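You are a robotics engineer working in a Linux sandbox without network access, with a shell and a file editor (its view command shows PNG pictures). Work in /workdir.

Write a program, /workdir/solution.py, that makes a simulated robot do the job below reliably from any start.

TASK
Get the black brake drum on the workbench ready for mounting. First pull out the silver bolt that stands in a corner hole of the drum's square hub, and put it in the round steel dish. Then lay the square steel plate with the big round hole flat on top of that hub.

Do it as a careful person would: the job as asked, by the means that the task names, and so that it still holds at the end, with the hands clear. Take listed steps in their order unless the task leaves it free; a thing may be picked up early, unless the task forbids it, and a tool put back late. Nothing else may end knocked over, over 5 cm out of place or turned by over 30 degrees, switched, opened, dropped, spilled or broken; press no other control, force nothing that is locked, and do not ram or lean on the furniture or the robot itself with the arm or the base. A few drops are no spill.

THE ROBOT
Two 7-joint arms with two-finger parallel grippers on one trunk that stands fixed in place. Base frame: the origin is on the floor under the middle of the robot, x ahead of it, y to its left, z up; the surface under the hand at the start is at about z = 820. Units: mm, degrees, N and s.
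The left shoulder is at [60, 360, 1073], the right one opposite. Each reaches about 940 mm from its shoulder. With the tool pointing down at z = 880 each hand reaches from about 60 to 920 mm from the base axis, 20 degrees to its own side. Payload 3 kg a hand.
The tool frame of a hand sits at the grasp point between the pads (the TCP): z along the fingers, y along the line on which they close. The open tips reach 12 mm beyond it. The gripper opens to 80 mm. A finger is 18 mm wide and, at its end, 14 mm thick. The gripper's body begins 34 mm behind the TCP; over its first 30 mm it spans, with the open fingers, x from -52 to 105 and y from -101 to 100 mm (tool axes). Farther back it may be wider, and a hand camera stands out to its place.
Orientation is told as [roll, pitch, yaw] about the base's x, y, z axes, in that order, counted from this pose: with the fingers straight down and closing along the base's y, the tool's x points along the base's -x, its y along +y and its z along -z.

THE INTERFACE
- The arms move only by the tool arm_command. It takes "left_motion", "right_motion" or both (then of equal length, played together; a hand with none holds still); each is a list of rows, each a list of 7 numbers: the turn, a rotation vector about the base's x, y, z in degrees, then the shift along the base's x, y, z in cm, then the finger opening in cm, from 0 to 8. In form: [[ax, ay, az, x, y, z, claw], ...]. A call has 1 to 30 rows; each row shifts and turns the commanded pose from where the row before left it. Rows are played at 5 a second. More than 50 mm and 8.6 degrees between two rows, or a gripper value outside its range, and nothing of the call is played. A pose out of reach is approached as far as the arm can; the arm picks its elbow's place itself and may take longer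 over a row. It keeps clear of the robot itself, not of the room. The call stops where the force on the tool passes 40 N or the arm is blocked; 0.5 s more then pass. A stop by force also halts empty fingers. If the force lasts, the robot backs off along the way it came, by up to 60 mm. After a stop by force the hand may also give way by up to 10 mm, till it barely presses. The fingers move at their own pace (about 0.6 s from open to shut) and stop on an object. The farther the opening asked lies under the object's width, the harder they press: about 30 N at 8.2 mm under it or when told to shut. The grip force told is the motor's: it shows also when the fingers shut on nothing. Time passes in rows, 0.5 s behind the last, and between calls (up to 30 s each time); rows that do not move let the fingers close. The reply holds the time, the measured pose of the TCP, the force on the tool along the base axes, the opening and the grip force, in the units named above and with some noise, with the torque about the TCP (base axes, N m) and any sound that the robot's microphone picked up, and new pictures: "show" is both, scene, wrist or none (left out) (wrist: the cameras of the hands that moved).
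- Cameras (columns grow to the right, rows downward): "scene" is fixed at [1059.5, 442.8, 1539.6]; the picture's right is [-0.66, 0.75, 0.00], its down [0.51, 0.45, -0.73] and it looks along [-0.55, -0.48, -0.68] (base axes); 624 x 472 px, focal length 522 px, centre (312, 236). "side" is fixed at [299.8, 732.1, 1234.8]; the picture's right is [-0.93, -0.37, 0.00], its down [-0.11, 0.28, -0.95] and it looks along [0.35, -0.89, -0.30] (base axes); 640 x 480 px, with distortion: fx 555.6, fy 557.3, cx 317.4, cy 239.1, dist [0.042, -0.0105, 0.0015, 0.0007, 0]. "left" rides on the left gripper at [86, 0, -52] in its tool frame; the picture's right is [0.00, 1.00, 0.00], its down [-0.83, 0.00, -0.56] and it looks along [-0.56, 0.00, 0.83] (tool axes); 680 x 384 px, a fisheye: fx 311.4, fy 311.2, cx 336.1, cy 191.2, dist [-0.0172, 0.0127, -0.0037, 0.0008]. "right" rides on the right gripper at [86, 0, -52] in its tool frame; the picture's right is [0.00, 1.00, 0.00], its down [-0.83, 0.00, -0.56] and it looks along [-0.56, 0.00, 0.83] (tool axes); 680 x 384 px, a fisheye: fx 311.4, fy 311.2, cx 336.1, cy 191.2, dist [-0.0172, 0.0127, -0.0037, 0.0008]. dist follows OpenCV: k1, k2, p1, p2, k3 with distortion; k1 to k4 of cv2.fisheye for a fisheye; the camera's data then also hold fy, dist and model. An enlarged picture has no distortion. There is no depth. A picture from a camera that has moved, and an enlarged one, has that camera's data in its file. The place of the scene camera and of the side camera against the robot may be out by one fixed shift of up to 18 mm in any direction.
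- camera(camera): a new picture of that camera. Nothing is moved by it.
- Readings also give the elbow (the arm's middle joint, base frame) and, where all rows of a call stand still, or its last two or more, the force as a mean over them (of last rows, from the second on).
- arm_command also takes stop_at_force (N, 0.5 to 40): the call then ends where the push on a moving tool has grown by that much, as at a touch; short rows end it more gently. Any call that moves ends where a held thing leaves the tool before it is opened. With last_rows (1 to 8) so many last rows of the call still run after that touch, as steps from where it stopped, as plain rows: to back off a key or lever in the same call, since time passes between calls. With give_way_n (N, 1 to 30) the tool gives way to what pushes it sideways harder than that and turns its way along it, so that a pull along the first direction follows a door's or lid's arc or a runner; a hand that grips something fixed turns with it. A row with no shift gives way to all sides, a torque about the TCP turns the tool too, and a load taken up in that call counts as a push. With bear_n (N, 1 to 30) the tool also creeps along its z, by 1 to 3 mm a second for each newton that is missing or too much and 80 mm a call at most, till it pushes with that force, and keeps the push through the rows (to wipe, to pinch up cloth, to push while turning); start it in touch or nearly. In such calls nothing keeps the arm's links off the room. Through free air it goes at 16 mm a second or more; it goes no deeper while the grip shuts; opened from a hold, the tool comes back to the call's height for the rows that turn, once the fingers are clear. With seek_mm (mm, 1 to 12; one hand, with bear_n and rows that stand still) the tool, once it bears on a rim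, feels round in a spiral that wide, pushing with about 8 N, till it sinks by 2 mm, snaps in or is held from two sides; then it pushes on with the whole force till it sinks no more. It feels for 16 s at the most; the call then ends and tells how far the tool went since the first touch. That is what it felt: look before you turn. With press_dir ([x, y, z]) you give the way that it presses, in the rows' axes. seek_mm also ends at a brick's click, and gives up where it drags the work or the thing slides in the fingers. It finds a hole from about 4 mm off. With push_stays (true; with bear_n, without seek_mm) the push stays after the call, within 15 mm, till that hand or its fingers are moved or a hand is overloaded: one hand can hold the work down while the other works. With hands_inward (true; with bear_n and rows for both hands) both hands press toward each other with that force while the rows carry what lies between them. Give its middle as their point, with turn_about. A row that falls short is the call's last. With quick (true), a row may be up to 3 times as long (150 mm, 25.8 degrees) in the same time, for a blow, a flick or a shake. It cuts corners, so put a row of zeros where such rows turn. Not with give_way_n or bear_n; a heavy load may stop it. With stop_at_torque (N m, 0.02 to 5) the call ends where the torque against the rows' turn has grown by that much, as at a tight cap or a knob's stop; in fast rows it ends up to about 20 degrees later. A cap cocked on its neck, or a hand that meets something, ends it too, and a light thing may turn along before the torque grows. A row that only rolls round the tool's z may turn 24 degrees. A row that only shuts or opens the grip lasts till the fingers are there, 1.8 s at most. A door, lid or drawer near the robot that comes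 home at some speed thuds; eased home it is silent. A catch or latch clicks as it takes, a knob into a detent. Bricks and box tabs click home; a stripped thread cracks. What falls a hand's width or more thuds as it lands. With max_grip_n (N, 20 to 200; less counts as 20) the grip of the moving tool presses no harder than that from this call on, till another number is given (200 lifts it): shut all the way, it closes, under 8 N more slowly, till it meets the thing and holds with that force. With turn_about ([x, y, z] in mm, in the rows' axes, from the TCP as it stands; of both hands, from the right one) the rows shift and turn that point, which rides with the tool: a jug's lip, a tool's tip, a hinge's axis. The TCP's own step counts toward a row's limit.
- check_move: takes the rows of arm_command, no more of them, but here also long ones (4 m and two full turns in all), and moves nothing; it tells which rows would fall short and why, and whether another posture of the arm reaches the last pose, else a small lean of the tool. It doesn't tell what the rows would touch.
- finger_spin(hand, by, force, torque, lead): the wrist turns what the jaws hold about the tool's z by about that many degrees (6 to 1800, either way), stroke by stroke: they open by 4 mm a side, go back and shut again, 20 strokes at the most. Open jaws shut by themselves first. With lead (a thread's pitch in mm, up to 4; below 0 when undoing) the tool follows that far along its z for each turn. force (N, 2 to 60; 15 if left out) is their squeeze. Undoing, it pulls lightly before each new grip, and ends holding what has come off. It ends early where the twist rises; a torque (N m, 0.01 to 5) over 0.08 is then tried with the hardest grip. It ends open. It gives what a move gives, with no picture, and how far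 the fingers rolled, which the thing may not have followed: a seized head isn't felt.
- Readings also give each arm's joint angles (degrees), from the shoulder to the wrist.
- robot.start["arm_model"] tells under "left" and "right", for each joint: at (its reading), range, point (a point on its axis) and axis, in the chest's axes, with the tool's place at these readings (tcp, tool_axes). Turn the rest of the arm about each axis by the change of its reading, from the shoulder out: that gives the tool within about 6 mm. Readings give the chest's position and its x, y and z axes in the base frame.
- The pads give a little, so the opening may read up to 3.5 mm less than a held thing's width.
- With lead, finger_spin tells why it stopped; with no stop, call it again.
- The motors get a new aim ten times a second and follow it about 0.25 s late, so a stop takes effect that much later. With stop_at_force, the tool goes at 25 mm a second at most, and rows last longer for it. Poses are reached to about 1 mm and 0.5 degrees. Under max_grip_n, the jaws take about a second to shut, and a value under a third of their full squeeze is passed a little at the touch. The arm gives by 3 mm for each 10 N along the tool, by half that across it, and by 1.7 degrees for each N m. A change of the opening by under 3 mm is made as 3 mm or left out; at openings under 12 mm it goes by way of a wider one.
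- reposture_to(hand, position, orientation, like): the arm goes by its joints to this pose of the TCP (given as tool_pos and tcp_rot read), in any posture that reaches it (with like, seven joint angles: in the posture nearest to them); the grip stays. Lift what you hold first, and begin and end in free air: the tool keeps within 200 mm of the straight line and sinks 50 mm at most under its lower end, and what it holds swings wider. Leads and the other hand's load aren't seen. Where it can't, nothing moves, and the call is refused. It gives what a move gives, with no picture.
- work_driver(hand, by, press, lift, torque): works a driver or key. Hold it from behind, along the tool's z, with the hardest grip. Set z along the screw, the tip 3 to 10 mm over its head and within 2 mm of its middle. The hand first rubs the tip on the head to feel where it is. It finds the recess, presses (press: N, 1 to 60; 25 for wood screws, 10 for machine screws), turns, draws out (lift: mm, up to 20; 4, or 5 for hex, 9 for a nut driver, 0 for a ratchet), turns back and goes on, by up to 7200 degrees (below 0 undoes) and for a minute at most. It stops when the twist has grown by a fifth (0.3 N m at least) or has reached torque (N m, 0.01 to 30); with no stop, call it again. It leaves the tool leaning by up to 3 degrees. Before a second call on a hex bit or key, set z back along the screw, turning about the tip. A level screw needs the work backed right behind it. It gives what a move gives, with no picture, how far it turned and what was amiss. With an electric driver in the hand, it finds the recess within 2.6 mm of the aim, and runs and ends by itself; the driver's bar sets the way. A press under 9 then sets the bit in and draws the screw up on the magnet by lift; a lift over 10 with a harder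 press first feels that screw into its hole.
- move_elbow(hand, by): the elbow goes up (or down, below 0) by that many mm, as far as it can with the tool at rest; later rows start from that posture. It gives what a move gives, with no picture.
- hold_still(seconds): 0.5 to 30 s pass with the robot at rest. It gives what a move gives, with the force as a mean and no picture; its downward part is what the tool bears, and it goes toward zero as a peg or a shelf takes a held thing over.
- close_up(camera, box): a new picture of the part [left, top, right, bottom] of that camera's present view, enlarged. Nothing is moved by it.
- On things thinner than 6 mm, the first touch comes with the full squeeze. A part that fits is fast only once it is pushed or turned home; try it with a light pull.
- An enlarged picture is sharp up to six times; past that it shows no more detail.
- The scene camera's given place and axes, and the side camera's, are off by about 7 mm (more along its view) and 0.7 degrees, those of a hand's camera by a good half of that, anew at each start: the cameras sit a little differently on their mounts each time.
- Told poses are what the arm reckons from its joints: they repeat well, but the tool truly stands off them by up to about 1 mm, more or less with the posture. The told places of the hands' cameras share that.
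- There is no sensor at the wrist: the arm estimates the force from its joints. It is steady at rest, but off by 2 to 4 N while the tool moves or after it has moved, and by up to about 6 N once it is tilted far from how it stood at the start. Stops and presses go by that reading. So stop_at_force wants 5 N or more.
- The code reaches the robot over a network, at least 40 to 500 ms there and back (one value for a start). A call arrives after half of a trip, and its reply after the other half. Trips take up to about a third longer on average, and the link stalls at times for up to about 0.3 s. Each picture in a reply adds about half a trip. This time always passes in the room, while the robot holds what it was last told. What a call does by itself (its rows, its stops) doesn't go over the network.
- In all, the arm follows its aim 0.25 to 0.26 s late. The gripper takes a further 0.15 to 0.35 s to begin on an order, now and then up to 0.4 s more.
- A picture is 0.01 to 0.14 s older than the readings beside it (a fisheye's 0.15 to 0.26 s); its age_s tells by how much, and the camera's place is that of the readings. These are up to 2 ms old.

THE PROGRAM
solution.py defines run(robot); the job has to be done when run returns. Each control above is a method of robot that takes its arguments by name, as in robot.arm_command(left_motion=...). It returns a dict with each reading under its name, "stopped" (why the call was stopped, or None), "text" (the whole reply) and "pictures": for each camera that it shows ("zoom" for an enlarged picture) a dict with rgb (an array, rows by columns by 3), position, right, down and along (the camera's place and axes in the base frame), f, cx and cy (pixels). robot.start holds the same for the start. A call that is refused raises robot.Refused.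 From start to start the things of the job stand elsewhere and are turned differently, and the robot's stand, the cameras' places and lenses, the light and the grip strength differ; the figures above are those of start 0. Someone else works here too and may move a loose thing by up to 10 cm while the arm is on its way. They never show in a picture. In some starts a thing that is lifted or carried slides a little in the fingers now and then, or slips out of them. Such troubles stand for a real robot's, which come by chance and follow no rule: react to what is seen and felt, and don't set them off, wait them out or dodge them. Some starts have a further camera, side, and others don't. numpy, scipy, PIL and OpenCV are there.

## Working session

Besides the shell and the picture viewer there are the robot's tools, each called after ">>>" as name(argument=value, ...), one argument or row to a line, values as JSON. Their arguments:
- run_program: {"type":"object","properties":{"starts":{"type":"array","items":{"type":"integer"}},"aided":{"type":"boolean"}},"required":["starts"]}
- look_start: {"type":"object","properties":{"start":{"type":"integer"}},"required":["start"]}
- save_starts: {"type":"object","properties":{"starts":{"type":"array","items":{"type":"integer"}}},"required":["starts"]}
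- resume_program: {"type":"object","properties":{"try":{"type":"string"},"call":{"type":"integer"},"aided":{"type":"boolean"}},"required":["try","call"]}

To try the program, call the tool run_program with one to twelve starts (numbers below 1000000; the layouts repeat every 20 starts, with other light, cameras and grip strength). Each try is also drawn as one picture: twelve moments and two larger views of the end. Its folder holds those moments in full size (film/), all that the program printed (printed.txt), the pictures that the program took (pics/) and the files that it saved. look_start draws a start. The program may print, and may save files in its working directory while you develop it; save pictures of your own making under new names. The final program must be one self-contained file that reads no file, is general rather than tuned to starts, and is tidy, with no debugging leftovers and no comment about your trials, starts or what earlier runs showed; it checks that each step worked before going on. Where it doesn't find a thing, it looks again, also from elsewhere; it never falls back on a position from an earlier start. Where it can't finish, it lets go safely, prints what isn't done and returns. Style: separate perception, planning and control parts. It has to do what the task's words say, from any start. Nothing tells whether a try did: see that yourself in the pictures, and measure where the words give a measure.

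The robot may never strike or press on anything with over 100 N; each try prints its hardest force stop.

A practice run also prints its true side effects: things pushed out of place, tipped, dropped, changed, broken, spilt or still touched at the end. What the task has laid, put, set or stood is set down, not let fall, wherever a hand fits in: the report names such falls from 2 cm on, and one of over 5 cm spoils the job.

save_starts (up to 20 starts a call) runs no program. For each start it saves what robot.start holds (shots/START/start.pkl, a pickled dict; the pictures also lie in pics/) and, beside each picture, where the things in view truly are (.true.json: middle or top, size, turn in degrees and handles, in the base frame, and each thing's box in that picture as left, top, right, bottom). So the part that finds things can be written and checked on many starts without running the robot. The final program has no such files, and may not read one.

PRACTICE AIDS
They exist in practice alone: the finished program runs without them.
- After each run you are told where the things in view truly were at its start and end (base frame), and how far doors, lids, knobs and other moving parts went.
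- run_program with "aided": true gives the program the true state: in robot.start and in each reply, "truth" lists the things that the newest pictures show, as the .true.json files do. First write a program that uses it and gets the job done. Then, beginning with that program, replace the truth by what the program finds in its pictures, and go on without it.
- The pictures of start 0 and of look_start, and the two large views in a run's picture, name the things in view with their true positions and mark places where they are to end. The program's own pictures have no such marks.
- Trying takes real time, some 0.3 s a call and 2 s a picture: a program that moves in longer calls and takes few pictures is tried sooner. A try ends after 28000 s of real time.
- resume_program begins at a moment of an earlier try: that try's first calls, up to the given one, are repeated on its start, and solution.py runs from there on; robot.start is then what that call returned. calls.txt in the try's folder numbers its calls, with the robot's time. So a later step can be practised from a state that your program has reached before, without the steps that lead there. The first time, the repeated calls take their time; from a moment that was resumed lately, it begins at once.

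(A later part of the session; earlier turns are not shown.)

>>> run_program(
  starts=[152,153,154,155,156,157,158,159,160,161,162,163],
)

```text
start 152: the program ran to its end; ended at 219 s after 123 calls; force stops 0; side effects: none; picture: runs/066_start152/film.png
truly, at the start (base frame, mm): silver flange bolt middle [697.0, -85.0, 939.0], turned -166.0 degrees; steel parts dish middle [451.0, -344.0, 841.0], turned 99.0 degrees; steel setting plate middle [559.0, 365.0, 825.0], turned 43.0 degrees; right brake drum middle [738.0, -113.0, 888.0], turned -166.0 degrees; nut middle [475.0, -322.0, 838.0], turned 134.0 degrees; nut middle [473.0, -368.0, 838.0], turned 104.0 degrees; nut middle [439.0, -345.0, 838.0], turned 164.0 degrees; washer middle [423.0, -316.0, 835.0], turned 94.0 degrees; washer middle [425.0, -374.0, 835.0], turned 94.0 degrees; sponge middle [710.0, 230.0, 836.0]; yellow flange bolt middle [762.0, 365.0, 840.0], turned 21.0 degrees; yellow flange bolt middle [750.0, 400.0, 840.0], turned -16.0 degrees
truly, at the end (base frame, mm): silver flange bolt middle [406.0, -345.0, 842.0], turned -63.0 degrees; steel parts dish middle [451.0, -344.0, 841.0], turned 99.0 degrees; steel setting plate middle [738.0, -114.0, 947.0], turned 17.0 degrees; right brake drum middle [738.0, -113.0, 888.0], turned -166.0 degrees; washer middle [425.0, -374.0, 835.0], turned 94.0 degrees; nut middle [439.0, -345.0, 838.0], turned 164.0 degrees; nut middle [473.0, -368.0, 838.0], turned 104.0 degrees; washer middle [423.0, -316.0, 835.0], turned 94.0 degrees; nut middle [475.0, -322.0, 838.0], turned 134.0 degrees

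start 153: the program ran to its end; ended at 188 s after 120 calls; force stops 0; side effects: none; picture: runs/066_start153/film.png
truly, at the start (base frame, mm): silver flange bolt middle [555.0, 7.0, 939.0], turned -123.0 degrees; steel parts dish middle [567.0, -311.0, 841.0], turned 35.0 degrees; steel setting plate middle [758.0, 256.0, 825.0], turned 90.0 degrees; right brake drum middle [604.0, 14.0, 888.0], turned -123.0 degrees; nut middle [597.0, -323.0, 838.0], turned 70.0 degrees; washer middle [580.0, -274.0, 835.0], turned 30.0 degrees; nut middle [561.0, -301.0, 838.0], turned 100.0 degrees; nut middle [555.0, -341.0, 838.0], turned 40.0 degrees; washer middle [529.0, -301.0, 835.0], turned 30.0 degrees; crumpled paper ball middle [706.0, -497.0, 846.0], turned -135.0 degrees; sponge middle [912.0, 50.0, 836.0]
truly, at the end (base frame, mm): silver flange bolt middle [565.0, -358.0, 842.0], turned -75.0 degrees; steel parts dish middle [567.0, -311.0, 841.0], turned 35.0 degrees; steel setting plate middle [604.0, 14.0, 947.0], turned 57.0 degrees; right brake drum middle [604.0, 14.0, 888.0], turned -123.0 degrees

start 154: the program ran to its end; ended at 237 s after 124 calls; force stops 1, the hardest at 40 N; side effects: none; picture: runs/066_start154/film.png
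truly, at the start (base frame, mm): silver flange bolt middle [655.0, -207.0, 939.0], turned -43.0 degrees; steel parts dish middle [414.0, 1.0, 841.0], turned 123.0 degrees; steel setting plate middle [868.0, 416.0, 825.0], turned 122.0 degrees; right brake drum middle [656.0, -158.0, 888.0], turned -43.0 degrees; crumpled paper ball middle [671.0, -461.0, 846.0], turned -135.0 degrees; nut middle [426.0, 30.0, 838.0], turned 158.0 degrees; nut middle [443.0, -12.0, 838.0], turned 128.0 degrees; nut middle [403.0, -5.0, 838.0], turned -172.0 degrees; washer middle [377.0, 15.0, 835.0], turned 118.0 degrees; washer middle [402.0, -37.0, 835.0], turned 118.0 degrees
truly, at the end (base frame, mm): silver flange bolt middle [402.0, 43.0, 842.0], turned 113.0 degrees; steel parts dish middle [414.0, 1.0, 841.0], turned 123.0 degrees; steel setting plate middle [656.0, -157.0, 947.0], turned 142.0 degrees; right brake drum middle [655.0, -158.0, 888.0], turned -43.0 degrees

start 155: the program ran to its end; ended at 325 s after 177 calls; force stops 0; side effects: none; picture: runs/066_start155/film.png
truly, at the start (base frame, mm): silver flange bolt middle [741.0, -143.0, 939.0], turned -131.0 degrees; steel parts dish middle [401.0, -35.0, 841.0], turned 2.0 degrees; steel setting plate middle [918.0, 337.0, 825.0], turned -152.0 degrees; right brake drum middle [791.0, -143.0, 888.0], turned -131.0 degrees; sponge middle [877.0, 85.0, 836.0]; crumpled paper ball middle [671.0, -461.0, 846.0], turned -135.0 degrees
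truly, at the end (base frame, mm): silver flange bolt middle [422.0, -41.0, 842.0], turned -85.0 degrees; steel parts dish middle [401.0, -35.0, 841.0], turned 2.0 degrees; steel setting plate middle [790.0, -143.0, 947.0], turned -137.0 degrees; right brake drum middle [791.0, -143.0, 888.0], turned -131.0 degrees
Trouble: the plate is not seen in its place.

start 156: the program ran to its end; ended at 239 s after 135 calls; force stops 0; side effects: none; picture: runs/066_start156/film.png
truly, at the start (base frame, mm): silver flange bolt middle [651.0, -98.0, 939.0], turned -124.0 degrees; steel parts dish middle [591.0, -362.0, 841.0], turned -111.0 degrees; steel setting plate middle [818.0, 323.0, 825.0], turned -132.0 degrees; right brake drum middle [699.0, -91.0, 888.0], turned -124.0 degrees; nut middle [584.0, -331.0, 838.0], turned -106.0 degrees; nut middle [560.0, -369.0, 838.0], turned -76.0 degrees; nut middle [602.0, -367.0, 838.0], turned -46.0 degrees; washer middle [629.0, -349.0, 835.0], turned -116.0 degrees; washer middle [601.0, -400.0, 835.0], turned -116.0 degrees; crumpled paper ball middle [706.0, -497.0, 846.0], turned -135.0 degrees
truly, at the end (base frame, mm): silver flange bolt middle [599.0, -339.0, 842.0], turned -39.0 degrees; steel parts dish middle [591.0, -362.0, 841.0], turned -111.0 degrees; steel setting plate middle [699.0, -91.0, 947.0], turned -118.0 degrees; right brake drum middle [699.0, -91.0, 888.0], turned -124.0 degrees

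start 157: the program ran to its end; ended at 201 s after 119 calls; force stops 1, the hardest at 40 N; side effects: none; picture: runs/066_start157/film.png
truly, at the start (base frame, mm): silver flange bolt middle [526.0, 434.0, 939.0], turned 99.0 degrees; steel parts dish middle [444.0, 72.0, 841.0], turned -44.0 degrees; steel setting plate middle [333.0, 736.0, 825.0], turned -166.0 degrees; right brake drum middle [495.0, 396.0, 888.0], turned 99.0 degrees; nut middle [413.0, 78.0, 838.0], turned -39.0 degrees; nut middle [438.0, 41.0, 838.0], turned -9.0 degrees; nut middle [453.0, 80.0, 838.0], turned 21.0 degrees; washer middle [447.0, 111.0, 835.0], turned -49.0 degrees; washer middle [483.0, 66.0, 835.0], turned -49.0 degrees
truly, at the end (base frame, mm): silver flange bolt middle [398.0, 60.0, 842.0], turned 70.0 degrees; steel parts dish middle [443.0, 72.0, 841.0], turned -45.0 degrees; steel setting plate middle [497.0, 395.0, 947.0], turned -85.0 degrees; right brake drum middle [495.0, 396.0, 888.0], turned 99.0 degrees

start 158: the program ran to its end; ended at 234 s after 143 calls; force stops 0; side effects: none; picture: runs/066_start158/film.png
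truly, at the start (base frame, mm): silver flange bolt middle [810.0, -192.0, 939.0], turned 163.0 degrees; steel parts dish middle [489.0, 60.0, 841.0], turned 28.0 degrees; steel setting plate middle [835.0, 247.0, 825.0], turned 113.0 degrees; right brake drum middle [830.0, -236.0, 888.0], turned 163.0 degrees; crumpled paper ball middle [671.0, -461.0, 846.0], turned -135.0 degrees; washer middle [506.0, 96.0, 835.0], turned 23.0 degrees
truly, at the end (base frame, mm): silver flange bolt middle [467.0, 97.0, 842.0], turned -84.0 degrees; steel parts dish middle [489.0, 60.0, 841.0], turned 29.0 degrees; steel setting plate middle [831.0, -236.0, 947.0], turned 168.0 degrees; right brake drum middle [830.0, -236.0, 888.0], turned 163.0 degrees

start 159: the program ran to its end; ended at 257 s after 145 calls; force stops 0; side effects: none; picture: runs/066_start159/film.png
truly, at the start (base frame, mm): silver flange bolt middle [672.0, -53.0, 939.0], turned -135.0 degrees; steel parts dish middle [429.0, -114.0, 841.0], turned 108.0 degrees; steel setting plate middle [929.0, 341.0, 825.0], turned -153.0 degrees; right brake drum middle [721.0, -56.0, 888.0], turned -135.0 degrees; nut middle [454.0, -134.0, 838.0], turned 113.0 degrees; crumpled paper ball middle [671.0, -461.0, 846.0], turned -135.0 degrees; nut middle [449.0, -89.0, 838.0], turned 143.0 degrees; washer middle [408.0, -147.0, 835.0], turned 103.0 degrees; nut middle [418.0, -116.0, 838.0], turned 173.0 degrees
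truly, at the end (base frame, mm): silver flange bolt middle [430.0, -71.0, 842.0], turned 89.0 degrees; steel parts dish middle [429.0, -114.0, 841.0], turned 108.0 degrees; steel setting plate middle [721.0, -57.0, 947.0], turned -133.0 degrees; right brake drum middle [721.0, -56.0, 888.0], turned -135.0 degrees

start 160: the program ran to its end; ended at 220 s after 120 calls; force stops 0; side effects: none; picture: runs/066_start160/film.png
truly, at the start (base frame, mm): silver flange bolt middle [743.0, 17.0, 939.0], turned -135.0 degrees; steel parts dish middle [587.0, -179.0, 841.0], turned -91.0 degrees; steel setting plate middle [706.0, 215.0, 825.0], turned -34.0 degrees; right brake drum middle [792.0, 14.0, 888.0], turned -135.0 degrees; washer middle [610.0, -212.0, 835.0], turned -96.0 degrees; nut middle [599.0, -181.0, 838.0], turned -26.0 degrees; nut middle [560.0, -197.0, 838.0], turned -56.0 degrees; washer middle [618.0, -154.0, 835.0], turned -96.0 degrees; nut middle [570.0, -153.0, 838.0], turned -86.0 degrees; crumpled paper ball middle [742.0, -391.0, 846.0], turned -135.0 degrees
truly, at the end (base frame, mm): silver flange bolt middle [566.0, -217.0, 842.0], turned -108.0 degrees; steel parts dish middle [587.0, -180.0, 841.0], turned -91.0 degrees; steel setting plate middle [794.0, 14.0, 947.0], turned 40.0 degrees; right brake drum middle [792.0, 14.0, 888.0], turned -135.0 degrees

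start 161: the program ran to its end; ended at 369 s after 181 calls; force stops 0; side effects: none; picture: runs/066_start161/film.png
truly, at the start (base frame, mm): silver flange bolt middle [750.0, -296.0, 939.0], turned 159.0 degrees; steel parts dish middle [438.0, -69.0, 841.0], turned 86.0 degrees; steel setting plate middle [697.0, 173.0, 825.0], turned -58.0 degrees; right brake drum middle [767.0, -342.0, 888.0], turned 159.0 degrees; nut middle [466.0, -53.0, 838.0], turned 121.0 degrees; washer middle [417.0, -36.0, 835.0], turned 81.0 degrees; nut middle [427.0, -67.0, 838.0], turned 151.0 degrees; nut middle [454.0, -97.0, 838.0], turned 91.0 degrees; crumpled paper ball middle [671.0, -532.0, 846.0], turned -135.0 degrees
truly, at the end (base frame, mm): silver flange bolt middle [458.0, -73.0, 842.0], turned 131.0 degrees; steel parts dish middle [438.0, -69.0, 841.0], turned 86.0 degrees; steel setting plate middle [767.0, -340.0, 947.0], turned -27.0 degrees; right brake drum middle [767.0, -341.0, 888.0], turned 159.0 degrees
Trouble: the fingers did not get into the plate's hole.

start 162: the program ran to its end; ended at 230 s after 130 calls; force stops 0; side effects: none; picture: runs/066_start162/film.png
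truly, at the start (base frame, mm): silver flange bolt middle [708.0, -89.0, 939.0], turned -135.0 degrees; steel parts dish middle [504.0, -182.0, 841.0], turned -162.0 degrees; steel setting plate middle [663.0, 197.0, 825.0], turned 66.0 degrees; right brake drum middle [757.0, -92.0, 888.0], turned -135.0 degrees; nut middle [507.0, -193.0, 838.0], turned -97.0 degrees; washer middle [538.0, -203.0, 835.0], turned -167.0 degrees; washer middle [481.0, -214.0, 835.0], turned -167.0 degrees; nut middle [524.0, -157.0, 838.0], turned -157.0 degrees; nut middle [479.0, -162.0, 838.0], turned -127.0 degrees
truly, at the end (base frame, mm): silver flange bolt middle [487.0, -139.0, 842.0], turned -91.0 degrees; steel parts dish middle [504.0, -181.0, 841.0], turned -162.0 degrees; steel setting plate middle [756.0, -92.0, 947.0], turned -135.0 degrees; right brake drum middle [757.0, -92.0, 888.0], turned -135.0 degrees

start 163: the program ran to its end; ended at 223 s after 137 calls; force stops 0; side effects: none; picture: runs/066_start163/film.png
truly, at the start (base frame, mm): silver flange bolt middle [725.0, 98.0, 939.0], turned 41.0 degrees; steel parts dish middle [610.0, -292.0, 841.0], turned 102.0 degrees; steel setting plate middle [892.0, 365.0, 825.0], turned -91.0 degrees; right brake drum middle [676.0, 105.0, 888.0], turned 41.0 degrees; nut middle [633.0, -269.0, 838.0], turned 137.0 degrees; nut middle [598.0, -293.0, 838.0], turned 167.0 degrees; nut middle [633.0, -315.0, 838.0], turned 107.0 degrees; washer middle [581.0, -265.0, 835.0], turned 97.0 degrees; washer middle [586.0, -323.0, 835.0], turned 97.0 degrees; crumpled paper ball middle [742.0, -461.0, 846.0], turned -135.0 degrees
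truly, at the end (base frame, mm): silver flange bolt middle [638.0, -293.0, 842.0], turned 51.0 degrees; steel parts dish middle [610.0, -292.0, 841.0], turned 102.0 degrees; steel setting plate middle [676.0, 106.0, 947.0], turned 38.0 degrees; right brake drum middle [676.0, 105.0, 888.0], turned 41.0 degrees
```

```bash
cd /workdir; rm -rf src_v9; cp -r src src_v9; cp solution.py v9_solution.py
```

```text
(no output)
```

>>> run_program(
  starts=[164,165,166,167,168,169,170,171,172,173,174,175],
)

```text
start 164: the program ran to its end; ended at 273 s after 148 calls; force stops 0; side effects: none; picture: runs/067_start164/film.png
truly, at the start (base frame, mm): silver flange bolt middle [710.0, -152.0, 939.0], turned -50.0 degrees; steel parts dish middle [394.0, -18.0, 841.0], turned 133.0 degrees; steel setting plate middle [897.0, 306.0, 825.0], turned -118.0 degrees; right brake drum middle [718.0, -104.0, 888.0], turned -50.0 degrees; crumpled paper ball middle [706.0, -426.0, 846.0], turned -135.0 degrees; nut middle [425.0, -25.0, 838.0], turned 138.0 degrees; washer middle [389.0, -57.0, 835.0], turned 128.0 degrees; nut middle [384.0, -25.0, 838.0], turned -162.0 degrees
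truly, at the end (base frame, mm): silver flange bolt middle [386.0, 27.0, 842.0], turned 113.0 degrees; steel parts dish middle [394.0, -18.0, 841.0], turned 133.0 degrees; steel setting plate middle [718.0, -104.0, 947.0], turned -57.0 degrees; right brake drum middle [718.0, -104.0, 888.0], turned -50.0 degrees

start 165: the program ran to its end; ended at 304 s after 149 calls; force stops 0; side effects: none; picture: runs/067_start165/film.png
truly, at the start (base frame, mm): silver flange bolt middle [711.0, -111.0, 939.0], turned -138.0 degrees; steel parts dish middle [532.0, 21.0, 841.0], turned 123.0 degrees; steel setting plate middle [842.0, 377.0, 825.0], turned 160.0 degrees; right brake drum middle [759.0, -116.0, 888.0], turned -137.0 degrees; crumpled paper ball middle [706.0, -426.0, 846.0], turned -135.0 degrees; nut middle [544.0, 51.0, 838.0], turned 158.0 degrees
truly, at the end (base frame, mm): silver flange bolt middle [533.0, 64.0, 842.0], turned 106.0 degrees; steel parts dish middle [532.0, 21.0, 841.0], turned 123.0 degrees; steel setting plate middle [761.0, -117.0, 947.0], turned 50.0 degrees; right brake drum middle [759.0, -116.0, 888.0], turned -137.0 degrees

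start 166: the program ran to its end; ended at 281 s after 148 calls; force stops 0; side effects: none; picture: runs/067_start166/film.png
truly, at the start (base frame, mm): silver flange bolt middle [669.0, 321.0, 939.0], turned 1.0 degrees; steel parts dish middle [552.0, 111.0, 841.0], turned -149.0 degrees; steel setting plate middle [367.0, 502.0, 825.0], turned 23.0 degrees; right brake drum middle [636.0, 357.0, 888.0], turned 1.0 degrees; sponge middle [560.0, 630.0, 836.0]; nut middle [523.0, 124.0, 838.0], turned -114.0 degrees; washer middle [537.0, 74.0, 835.0], turned -154.0 degrees; nut middle [557.0, 100.0, 838.0], turned -84.0 degrees; nut middle [566.0, 140.0, 838.0], turned -144.0 degrees; washer middle [590.0, 98.0, 835.0], turned -154.0 degrees; yellow flange bolt middle [612.0, 765.0, 840.0], turned 21.0 degrees
truly, at the end (base frame, mm): silver flange bolt middle [555.0, 159.0, 842.0], turned -92.0 degrees; steel parts dish middle [552.0, 111.0, 841.0], turned -149.0 degrees; steel setting plate middle [637.0, 357.0, 947.0], turned 2.0 degrees; right brake drum middle [637.0, 356.0, 888.0], turned 1.0 degrees
Trouble: the fingers did not get into the plate's hole.

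start 167: the program ran to its end; ended at 330 s after 178 calls; force stops 0; side effects: none; picture: runs/067_start167/film.png
truly, at the start (base frame, mm): silver flange bolt middle [773.0, -121.0, 939.0], turned 134.0 degrees; steel parts dish middle [406.0, -182.0, 841.0], turned 83.0 degrees; steel setting plate middle [632.0, 107.0, 825.0], turned 38.0 degrees; right brake drum middle [770.0, -170.0, 888.0], turned 135.0 degrees; crumpled paper ball middle [671.0, -532.0, 846.0], turned -135.0 degrees
truly, at the end (base frame, mm): silver flange bolt middle [423.0, -150.0, 842.0], turned 163.0 degrees; steel parts dish middle [406.0, -182.0, 841.0], turned 83.0 degrees; steel setting plate middle [770.0, -170.0, 947.0], turned -45.0 degrees; right brake drum middle [770.0, -170.0, 888.0], turned 135.0 degrees
Trouble: the right arm was stopped (stopped in row 7 (right hand): the held thing left the tool; the commanded pose is now the measured one).

start 168: the program ran to its end; ended at 304 s after 171 calls; force stops 0; side effects: none; picture: runs/067_start168/film.png
truly, at the start (base frame, mm): silver flange bolt middle [794.0, -101.0, 939.0], turned -46.0 degrees; steel parts dish middle [482.0, -92.0, 841.0], turned 175.0 degrees; steel setting plate middle [928.0, 474.0, 825.0], turned -143.0 degrees; right brake drum middle [798.0, -52.0, 888.0], turned -45.0 degrees; washer middle [505.0, -124.0, 835.0], turned 170.0 degrees; crumpled paper ball middle [706.0, -426.0, 846.0], turned -135.0 degrees; nut middle [480.0, -104.0, 838.0], turned -120.0 degrees; nut middle [510.0, -76.0, 838.0], turned -180.0 degrees; washer middle [448.0, -112.0, 835.0], turned 170.0 degrees; nut middle [467.0, -64.0, 838.0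], turned -150.0 degrees
truly, at the end (base frame, mm): silver flange bolt middle [487.0, -68.0, 842.0], turned 22.0 degrees; steel parts dish middle [482.0, -92.0, 841.0], turned 175.0 degrees; steel setting plate middle [799.0, -52.0, 947.0], turned 139.0 degrees; right brake drum middle [798.0, -52.0, 888.0], turned -45.0 degrees

start 169: the program ran to its end; ended at 243 s after 157 calls; force stops 0; side effects: none; picture: runs/067_start169/film.png
truly, at the start (base frame, mm): silver flange bolt middle [662.0, -101.0, 939.0], turned -152.0 degrees; steel parts dish middle [357.0, -103.0, 841.0], turned -92.0 degrees; steel setting plate middle [336.0, 136.0, 825.0], turned 94.0 degrees; right brake drum middle [708.0, -118.0, 888.0], turned -152.0 degrees; washer middle [379.0, -136.0, 835.0], turned -97.0 degrees; nut middle [369.0, -105.0, 838.0], turned -27.0 degrees; sponge middle [560.0, 180.0, 836.0]; washer middle [388.0, -79.0, 835.0], turned -97.0 degrees; nut middle [330.0, -120.0, 838.0], turned -57.0 degrees; nut middle [340.0, -76.0, 838.0], turned -87.0 degrees; yellow flange bolt middle [612.0, 315.0, 840.0], turned 21.0 degrees
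truly, at the end (base frame, mm): silver flange bolt middle [357.0, -83.0, 842.0], turned -30.0 degrees; steel parts dish middle [357.0, -103.0, 841.0], turned -92.0 degrees; steel setting plate middle [709.0, -117.0, 947.0], turned 22.0 degrees; right brake drum middle [708.0, -118.0, 888.0], turned -152.0 degrees
Trouble: the fingers did not get into the plate's hole.

start 170: the program ran to its end; ended at 196 s after 123 calls; force stops 1, the hardest at 40 N; side effects: none; picture: runs/067_start170/film.png
truly, at the start (base frame, mm): silver flange bolt middle [464.0, 419.0, 939.0], turned 79.0 degrees; steel parts dish middle [315.0, 85.0, 841.0], turned -8.0 degrees; steel setting plate middle [321.0, 652.0, 825.0], turned 61.0 degrees; right brake drum middle [422.0, 394.0, 888.0], turned 79.0 degrees; nut middle [329.0, 56.0, 838.0], turned 27.0 degrees; nut middle [286.0, 71.0, 838.0], turned -3.0 degrees; nut middle [318.0, 97.0, 838.0], turned 57.0 degrees; washer middle [350.0, 103.0, 835.0], turned -13.0 degrees; washer middle [294.0, 119.0, 835.0], turned -13.0 degrees; sponge middle [560.0, 630.0, 836.0]
truly, at the end (base frame, mm): silver flange bolt middle [340.0, 74.0, 842.0], turned 93.0 degrees; steel parts dish middle [315.0, 85.0, 841.0], turned -8.0 degrees; steel setting plate middle [422.0, 394.0, 947.0], turned 78.0 degrees; right brake drum middle [422.0, 394.0, 888.0], turned 78.0 degrees

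start 171: the program ran to its end; ended at 203 s after 119 calls; force stops 0; side effects: none; picture: runs/067_start171/film.png
truly, at the start (base frame, mm): silver flange bolt middle [551.0, 269.0, 939.0], turned -87.0 degrees; steel parts dish middle [317.0, 64.0, 841.0], turned 7.0 degrees; steel setting plate middle [295.0, 550.0, 825.0], turned -44.0 degrees; right brake drum middle [586.0, 304.0, 888.0], turned -87.0 degrees; nut middle [338.0, 40.0, 838.0], turned 42.0 degrees; washer middle [346.0, 91.0, 835.0], turned 2.0 degrees; sponge middle [560.0, 630.0, 836.0]; nut middle [317.0, 76.0, 838.0], turned 72.0 degrees; nut middle [293.0, 43.0, 838.0], turned 12.0 degrees; washer middle [288.0, 91.0, 835.0], turned 2.0 degrees
truly, at the end (base frame, mm): silver flange bolt middle [340.0, 64.0, 842.0], turned 94.0 degrees; steel parts dish middle [317.0, 64.0, 841.0], turned 7.0 degrees; steel setting plate middle [586.0, 305.0, 947.0], turned -87.0 degrees; right brake drum middle [586.0, 304.0, 888.0], turned -87.0 degrees

start 172: the program ran to its end; ended at 213 s after 125 calls; force stops 1, the hardest at 40 N; side effects: none; picture: runs/067_start172/film.png
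truly, at the start (base frame, mm): silver flange bolt middle [697.0, -85.0, 939.0], turned -166.0 degrees; steel parts dish middle [451.0, -344.0, 841.0], turned 99.0 degrees; steel setting plate middle [559.0, 365.0, 825.0], turned 43.0 degrees; right brake drum middle [738.0, -113.0, 888.0], turned -166.0 degrees; sponge middle [710.0, 230.0, 836.0]; nut middle [475.0, -322.0, 838.0], turned 134.0 degrees; yellow flange bolt middle [762.0, 365.0, 840.0], turned 21.0 degrees; washer middle [423.0, -316.0, 835.0], turned 94.0 degrees; nut middle [439.0, -345.0, 838.0], turned 164.0 degrees; nut middle [473.0, -368.0, 838.0], turned 104.0 degrees; yellow flange bolt middle [750.0, 400.0, 840.0], turned -16.0 degrees; washer middle [425.0, -374.0, 835.0], turned 94.0 degrees; yellow flange bolt middle [762.0, 435.0, 840.0], turned -53.0 degrees; yellow flange bolt middle [750.0, 470.0, 840.0], turned -90.0 degrees
truly, at the end (base frame, mm): silver flange bolt middle [478.0, -344.0, 842.0], turned 157.0 degrees; steel parts dish middle [451.0, -344.0, 841.0], turned 99.0 degrees; steel setting plate middle [739.0, -113.0, 947.0], turned 17.0 degrees; right brake drum middle [738.0, -113.0, 888.0], turned -166.0 degrees; washer middle [425.0, -374.0, 835.0], turned 94.0 degrees; nut middle [439.0, -345.0, 838.0], turned 164.0 degrees; nut middle [473.0, -368.0, 838.0], turned 104.0 degrees; washer middle [423.0, -316.0, 835.0], turned 94.0 degrees; nut middle [475.0, -322.0, 838.0], turned 134.0 degrees

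start 173: the program ran to its end; ended at 216 s after 120 calls; force stops 1, the hardest at 40 N; side effects: none; picture: runs/067_start173/film.png
truly, at the start (base frame, mm): silver flange bolt middle [555.0, 7.0, 939.0], turned -123.0 degrees; steel parts dish middle [567.0, -311.0, 841.0], turned 35.0 degrees; steel setting plate middle [758.0, 256.0, 825.0], turned 90.0 degrees; right brake drum middle [604.0, 14.0, 888.0], turned -123.0 degrees; washer middle [580.0, -274.0, 835.0], turned 30.0 degrees; nut middle [597.0, -323.0, 838.0], turned 70.0 degrees; nut middle [561.0, -301.0, 838.0], turned 100.0 degrees; nut middle [555.0, -341.0, 838.0], turned 40.0 degrees; washer middle [529.0, -301.0, 835.0], turned 30.0 degrees
truly, at the end (base frame, mm): silver flange bolt middle [563.0, -358.0, 842.0], turned -80.0 degrees; steel parts dish middle [567.0, -311.0, 841.0], turned 34.0 degrees; steel setting plate middle [604.0, 14.0, 947.0], turned 56.0 degrees; right brake drum middle [604.0, 14.0, 888.0], turned -123.0 degrees

start 174: the program ran to its end; ended at 240 s after 122 calls; force stops 1, the hardest at 40 N; side effects: none; picture: runs/067_start174/film.png
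truly, at the start (base frame, mm): silver flange bolt middle [654.0, -207.0, 939.0], turned -43.0 degrees; steel parts dish middle [414.0, 1.0, 841.0], turned 123.0 degrees; steel setting plate middle [868.0, 416.0, 825.0], turned 122.0 degrees; right brake drum middle [655.0, -158.0, 888.0], turned -43.0 degrees; nut middle [443.0, -12.0, 838.0], turned 128.0 degrees; washer middle [402.0, -37.0, 835.0], turned 118.0 degrees; nut middle [403.0, -5.0, 838.0], turned -172.0 degrees; nut middle [426.0, 30.0, 838.0], turned 158.0 degrees; washer middle [377.0, 15.0, 835.0], turned 118.0 degrees
truly, at the end (base frame, mm): silver flange bolt middle [438.0, 9.0, 842.0], turned -54.0 degrees; steel parts dish middle [414.0, 1.0, 841.0], turned 123.0 degrees; steel setting plate middle [657.0, -158.0, 947.0], turned 144.0 degrees; right brake drum middle [655.0, -158.0, 888.0], turned -43.0 degrees

start 175: the program ran to its end; ended at 300 s after 177 calls; force stops 0; side effects: none; picture: runs/067_start175/film.png
truly, at the start (base frame, mm): silver flange bolt middle [741.0, -143.0, 939.0], turned -131.0 degrees; steel parts dish middle [401.0, -35.0, 841.0], turned 2.0 degrees; steel setting plate middle [918.0, 337.0, 825.0], turned -152.0 degrees; right brake drum middle [791.0, -143.0, 888.0], turned -131.0 degrees; sponge middle [877.0, 85.0, 836.0]
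truly, at the end (base frame, mm): silver flange bolt middle [418.0, -39.0, 842.0], turned -85.0 degrees; steel parts dish middle [401.0, -35.0, 841.0], turned 2.0 degrees; steel setting plate middle [789.0, -143.0, 947.0], turned -131.0 degrees; right brake drum middle [791.0, -143.0, 888.0], turned -131.0 degrees
Trouble: the plate is not seen in its place.
```

>>> run_program(
  starts=[70216,81437,92658,103879,215000,326121,437342,548563,659784,760905,872126,983347],
)

```text
start 70216: the program ran to its end; ended at 237 s after 122 calls; force stops 0; side effects: none; picture: runs/068_start70216/film.png
truly, at the start (base frame, mm): silver flange bolt middle [651.0, -98.0, 939.0], turned -124.0 degrees; steel parts dish middle [591.0, -362.0, 841.0], turned -111.0 degrees; steel setting plate middle [818.0, 323.0, 825.0], turned -132.0 degrees; right brake drum middle [699.0, -91.0, 888.0], turned -124.0 degrees; nut middle [584.0, -331.0, 838.0], turned -106.0 degrees; nut middle [560.0, -369.0, 838.0], turned -76.0 degrees; nut middle [602.0, -367.0, 838.0], turned -46.0 degrees; washer middle [629.0, -349.0, 835.0], turned -116.0 degrees; washer middle [601.0, -400.0, 835.0], turned -116.0 degrees
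truly, at the end (base frame, mm): silver flange bolt middle [545.0, -350.0, 842.0], turned -38.0 degrees; steel parts dish middle [591.0, -362.0, 841.0], turned -111.0 degrees; steel setting plate middle [699.0, -91.0, 947.0], turned 56.0 degrees; right brake drum middle [699.0, -91.0, 888.0], turned -124.0 degrees

start 81437: the program ran to its end; ended at 251 s after 146 calls; force stops 0; side effects: none; picture: runs/068_start81437/film.png
truly, at the start (base frame, mm): silver flange bolt middle [526.0, 434.0, 939.0], turned 99.0 degrees; steel parts dish middle [444.0, 72.0, 841.0], turned -44.0 degrees; steel setting plate middle [333.0, 736.0, 825.0], turned -166.0 degrees; right brake drum middle [495.0, 396.0, 888.0], turned 99.0 degrees; nut middle [453.0, 80.0, 838.0], turned 21.0 degrees; washer middle [483.0, 66.0, 835.0], turned -49.0 degrees; washer middle [447.0, 111.0, 835.0], turned -49.0 degrees; nut middle [438.0, 40.0, 838.0], turned -9.0 degrees; nut middle [413.0, 78.0, 838.0], turned -39.0 degrees; sponge middle [560.0, 630.0, 836.0]
truly, at the end (base frame, mm): silver flange bolt middle [456.0, 53.0, 842.0], turned 174.0 degrees; steel parts dish middle [444.0, 72.0, 841.0], turned -44.0 degrees; steel setting plate middle [496.0, 397.0, 947.0], turned -82.0 degrees; right brake drum middle [496.0, 396.0, 888.0], turned 99.0 degrees
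Trouble: the fingers did not get into the plate's hole.

start 92658: the program ran to its end; ended at 400 s after 224 calls; force stops 0; side effects: none; picture: runs/068_start92658/film.png
truly, at the start (base frame, mm): silver flange bolt middle [810.0, -192.0, 939.0], turned 163.0 degrees; steel parts dish middle [489.0, 60.0, 841.0], turned 28.0 degrees; steel setting plate middle [835.0, 247.0, 825.0], turned 113.0 degrees; right brake drum middle [830.0, -236.0, 888.0], turned 163.0 degrees; washer middle [506.0, 96.0, 835.0], turned 23.0 degrees; nut middle [484.0, 71.0, 838.0], turned 93.0 degrees; nut middle [517.0, 45.0, 838.0], turned 63.0 degrees; washer middle [452.0, 75.0, 835.0], turned 24.0 degrees; crumpled paper ball middle [671.0, -461.0, 846.0], turned -135.0 degrees; nut middle [474.0, 32.0, 838.0], turned 33.0 degrees
truly, at the end (base frame, mm): silver flange bolt middle [510.0, 70.0, 842.0], turned -41.0 degrees; steel parts dish middle [489.0, 60.0, 841.0], turned 29.0 degrees; steel setting plate middle [831.0, -237.0, 947.0], turned 169.0 degrees; right brake drum middle [830.0, -236.0, 888.0], turned 163.0 degrees
Trouble: the right arm was stopped (stopped in row 18 (right hand): the held thing left the tool; the commanded pose is now the measured one).
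Trouble: the fingers did not get into the plate's hole.

start 103879: the program ran to its end; ended at 269 s after 144 calls; force stops 1, the hardest at 40 N; side effects: none; picture: runs/068_start103879/film.png
truly, at the start (base frame, mm): silver flange bolt middle [672.0, -53.0, 939.0], turned -135.0 degrees; steel parts dish middle [429.0, -114.0, 841.0], turned 108.0 degrees; steel setting plate middle [929.0, 341.0, 825.0], turned -153.0 degrees; right brake drum middle [721.0, -56.0, 888.0], turned -135.0 degrees; nut middle [454.0, -134.0, 838.0], turned 113.0 degrees; washer middle [408.0, -147.0, 835.0], turned 103.0 degrees; nut middle [418.0, -116.0, 838.0], turned 173.0 degrees; nut middle [449.0, -89.0, 838.0], turned 143.0 degrees; washer middle [397.0, -90.0, 835.0], turned 103.0 degrees; crumpled paper ball middle [671.0, -461.0, 846.0], turned -135.0 degrees
truly, at the end (base frame, mm): silver flange bolt middle [474.0, -127.0, 842.0], turned -10.0 degrees; steel parts dish middle [429.0, -114.0, 841.0], turned 108.0 degrees; steel setting plate middle [721.0, -58.0, 947.0], turned -137.0 degrees; right brake drum middle [721.0, -56.0, 888.0], turned -135.0 degrees

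start 215000: the program ran to its end; ended at 229 s after 138 calls; force stops 0; side effects: none; picture: runs/068_start215000/film.png
truly, at the start (base frame, mm): silver flange bolt middle [743.0, 17.0, 939.0], turned -135.0 degrees; steel parts dish middle [587.0, -180.0, 841.0], turned -91.0 degrees; steel setting plate middle [706.0, 215.0, 825.0], turned -34.0 degrees; right brake drum middle [792.0, 14.0, 888.0], turned -135.0 degrees; nut middle [560.0, -197.0, 838.0], turned -56.0 degrees; washer middle [610.0, -212.0, 835.0], turned -96.0 degrees; nut middle [599.0, -181.0, 838.0], turned -26.0 degrees; nut middle [570.0, -153.0, 838.0], turned -86.0 degrees; washer middle [618.0, -155.0, 835.0], turned -96.0 degrees; crumpled paper ball middle [742.0, -391.0, 846.0], turned -135.0 degrees
truly, at the end (base frame, mm): silver flange bolt middle [561.0, -176.0, 842.0], turned 50.0 degrees; steel parts dish middle [587.0, -180.0, 841.0], turned -91.0 degrees; steel setting plate middle [792.0, 15.0, 947.0], turned 39.0 degrees; right brake drum middle [792.0, 15.0, 888.0], turned -135.0 degrees

start 326121: the program ran to its end; ended at 199 s after 121 calls; force stops 0; side effects: none; picture: runs/068_start326121/film.png
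truly, at the start (base frame, mm): silver flange bolt middle [750.0, -295.0, 939.0], turned 159.0 degrees; steel parts dish middle [438.0, -69.0, 841.0], turned 86.0 degrees; steel setting plate middle [696.0, 173.0, 825.0], turned -58.0 degrees; right brake drum middle [767.0, -341.0, 888.0], turned 159.0 degrees; crumpled paper ball middle [671.0, -532.0, 846.0], turned -135.0 degrees; nut middle [454.0, -97.0, 838.0], turned 91.0 degrees; nut middle [466.0, -53.0, 838.0], turned 121.0 degrees
truly, at the end (base frame, mm): silver flange bolt middle [460.0, -33.0, 842.0], turned -74.0 degrees; steel parts dish middle [438.0, -69.0, 841.0], turned 86.0 degrees; steel setting plate middle [767.0, -340.0, 947.0], turned -15.0 degrees; right brake drum middle [767.0, -341.0, 888.0], turned 159.0 degrees

start 437342: the program ran to its end; ended at 216 s after 121 calls; force stops 0; side effects: none; picture: runs/068_start437342/film.png
truly, at the start (base frame, mm): silver flange bolt middle [708.0, -89.0, 939.0], turned -135.0 degrees; steel parts dish middle [504.0, -182.0, 841.0], turned -162.0 degrees; steel setting plate middle [663.0, 197.0, 825.0], turned 66.0 degrees; right brake drum middle [757.0, -92.0, 888.0], turned -135.0 degrees; nut middle [507.0, -193.0, 838.0], turned -97.0 degrees; washer middle [538.0, -203.0, 835.0], turned -167.0 degrees; washer middle [481.0, -214.0, 835.0], turned -167.0 degrees; nut middle [524.0, -157.0, 838.0], turned -157.0 degrees; nut middle [479.0, -162.0, 838.0], turned -127.0 degrees
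truly, at the end (base frame, mm): silver flange bolt middle [521.0, -138.0, 842.0], turned 87.0 degrees; steel parts dish middle [504.0, -182.0, 841.0], turned -162.0 degrees; steel setting plate middle [756.0, -92.0, 947.0], turned 48.0 degrees; right brake drum middle [757.0, -92.0, 888.0], turned -135.0 degrees

start 548563: the program ran to its end; ended at 313 s after 188 calls; force stops 0; side effects: none; picture: runs/068_start548563/film.png
truly, at the start (base frame, mm): silver flange bolt middle [725.0, 98.0, 939.0], turned 41.0 degrees; steel parts dish middle [610.0, -292.0, 841.0], turned 102.0 degrees; steel setting plate middle [892.0, 365.0, 825.0], turned -91.0 degrees; right brake drum middle [676.0, 105.0, 888.0], turned 41.0 degrees; washer middle [581.0, -265.0, 835.0], turned 97.0 degrees; nut middle [633.0, -269.0, 838.0], turned 137.0 degrees; nut middle [598.0, -293.0, 838.0], turned 167.0 degrees; nut middle [633.0, -315.0, 838.0], turned 107.0 degrees; washer middle [586.0, -323.0, 835.0], turned 97.0 degrees
truly, at the end (base frame, mm): silver flange bolt middle [637.0, -294.0, 842.0], turned 90.0 degrees; steel parts dish middle [610.0, -292.0, 841.0], turned 102.0 degrees; steel setting plate middle [677.0, 104.0, 947.0], turned -139.0 degrees; right brake drum middle [676.0, 105.0, 888.0], turned 41.0 degrees
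Trouble: the plate is not seen in its place.

start 659784: the program ran to its end; ended at 327 s after 204 calls; force stops 1, the hardest at 40 N; side effects: none; picture: runs/068_start659784/film.png
truly, at the start (base frame, mm): silver flange bolt middle [710.0, -152.0, 939.0], turned -50.0 degrees; steel parts dish middle [394.0, -18.0, 841.0], turned 133.0 degrees; steel setting plate middle [897.0, 306.0, 825.0], turned -118.0 degrees; right brake drum middle [718.0, -104.0, 888.0], turned -50.0 degrees; washer middle [389.0, -57.0, 835.0], turned 128.0 degrees; nut middle [425.0, -25.0, 838.0], turned 138.0 degrees; nut middle [384.0, -25.0, 838.0], turned -162.0 degrees
truly, at the end (base frame, mm): silver flange bolt middle [416.0, -2.0, 842.0], turned -75.0 degrees; steel parts dish middle [394.0, -18.0, 841.0], turned 133.0 degrees; steel setting plate middle [718.0, -105.0, 947.0], turned -41.0 degrees; right brake drum middle [718.0, -104.0, 888.0], turned -50.0 degrees
Trouble: the right arm was stopped (stopped in row 9 (right hand): the held thing left the tool; the commanded pose is now the measured one).

start 760905: the program ran to its end; ended at 1569 s after 1078 calls; force stops 1, the hardest at 40 N; side effects: none; picture: runs/068_start760905/film.png
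truly, at the start (base frame, mm): silver flange bolt middle [711.0, -111.0, 939.0], turned -138.0 degrees; steel parts dish middle [532.0, 21.0, 841.0], turned 123.0 degrees; steel setting plate middle [842.0, 377.0, 825.0], turned 160.0 degrees; right brake drum middle [759.0, -116.0, 888.0], turned -137.0 degrees; washer middle [520.0, -17.0, 835.0], turned 118.0 degrees; nut middle [521.0, 16.0, 838.0], turned -172.0 degrees; nut middle [561.0, 9.0, 838.0], turned 128.0 degrees; washer middle [495.0, 35.0, 835.0], turned 118.0 degrees; nut middle [544.0, 51.0, 838.0], turned 158.0 degrees
truly, at the end (base frame, mm): silver flange bolt middle [564.0, 35.0, 842.0], turned 82.0 degrees; steel parts dish middle [532.0, 21.0, 841.0], turned 123.0 degrees; steel setting plate middle [761.0, -129.0, 947.0], turned -136.0 degrees; right brake drum middle [761.0, -129.0, 888.0], turned -130.0 degrees
Trouble: the right arm was stopped (stopped in row 4 (right hand): the held thing left the tool; the commanded pose is now the measured one).
Trouble: the right arm was stopped (stopped in row 6 (right hand): the held thing left the tool; the commanded pose is now the measured one).
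Trouble: the bolt does not show where the drum stood over it.
Trouble: the bolt does not show where the drum stood over it.
Trouble: the fingers met something beside the boss.
Trouble: the bolt does not show where the drum stood over it.

start 872126: the program ran to its end; ended at 201 s after 120 calls; force stops 1, the hardest at 40 N; side effects: none; picture: runs/068_start872126/film.png
truly, at the start (base frame, mm): silver flange bolt middle [669.0, 321.0, 939.0], turned 1.0 degrees; steel parts dish middle [552.0, 111.0, 841.0], turned -149.0 degrees; steel setting plate middle [367.0, 502.0, 825.0], turned 23.0 degrees; right brake drum middle [636.0, 357.0, 888.0], turned 1.0 degrees; nut middle [557.0, 100.0, 838.0], turned -84.0 degrees; washer middle [537.0, 74.0, 835.0], turned -154.0 degrees; nut middle [523.0, 125.0, 838.0], turned -114.0 degrees; nut middle [566.0, 140.0, 838.0], turned -144.0 degrees; washer middle [590.0, 98.0, 835.0], turned -154.0 degrees; crumpled paper ball middle [801.0, 98.0, 846.0], turned -90.0 degrees; sponge middle [560.0, 630.0, 836.0]
truly, at the end (base frame, mm): silver flange bolt middle [526.0, 151.0, 842.0], turned -15.0 degrees; steel parts dish middle [552.0, 111.0, 841.0], turned -149.0 degrees; steel setting plate middle [635.0, 358.0, 947.0], turned -3.0 degrees; right brake drum middle [636.0, 357.0, 888.0], turned 1.0 degrees

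start 983347: the program ran to its end; ended at 203 s after 121 calls; force stops 0; side effects: none; picture: runs/068_start983347/film.png
truly, at the start (base frame, mm): silver flange bolt middle [773.0, -121.0, 939.0], turned 134.0 degrees; steel parts dish middle [406.0, -182.0, 841.0], turned 83.0 degrees; steel setting plate middle [632.0, 107.0, 825.0], turned 38.0 degrees; right brake drum middle [770.0, -170.0, 888.0], turned 135.0 degrees; nut middle [420.0, -211.0, 838.0], turned 88.0 degrees; nut middle [435.0, -168.0, 838.0], turned 118.0 degrees; nut middle [394.0, -180.0, 838.0], turned 148.0 degrees; washer middle [373.0, -204.0, 835.0], turned 78.0 degrees; washer middle [387.0, -148.0, 835.0], turned 78.0 degrees
truly, at the end (base frame, mm): silver flange bolt middle [436.0, -142.0, 842.0], turned 20.0 degrees; steel parts dish middle [406.0, -182.0, 841.0], turned 83.0 degrees; steel setting plate middle [770.0, -171.0, 947.0], turned -45.0 degrees; right brake drum middle [770.0, -170.0, 888.0], turned 135.0 degrees
```

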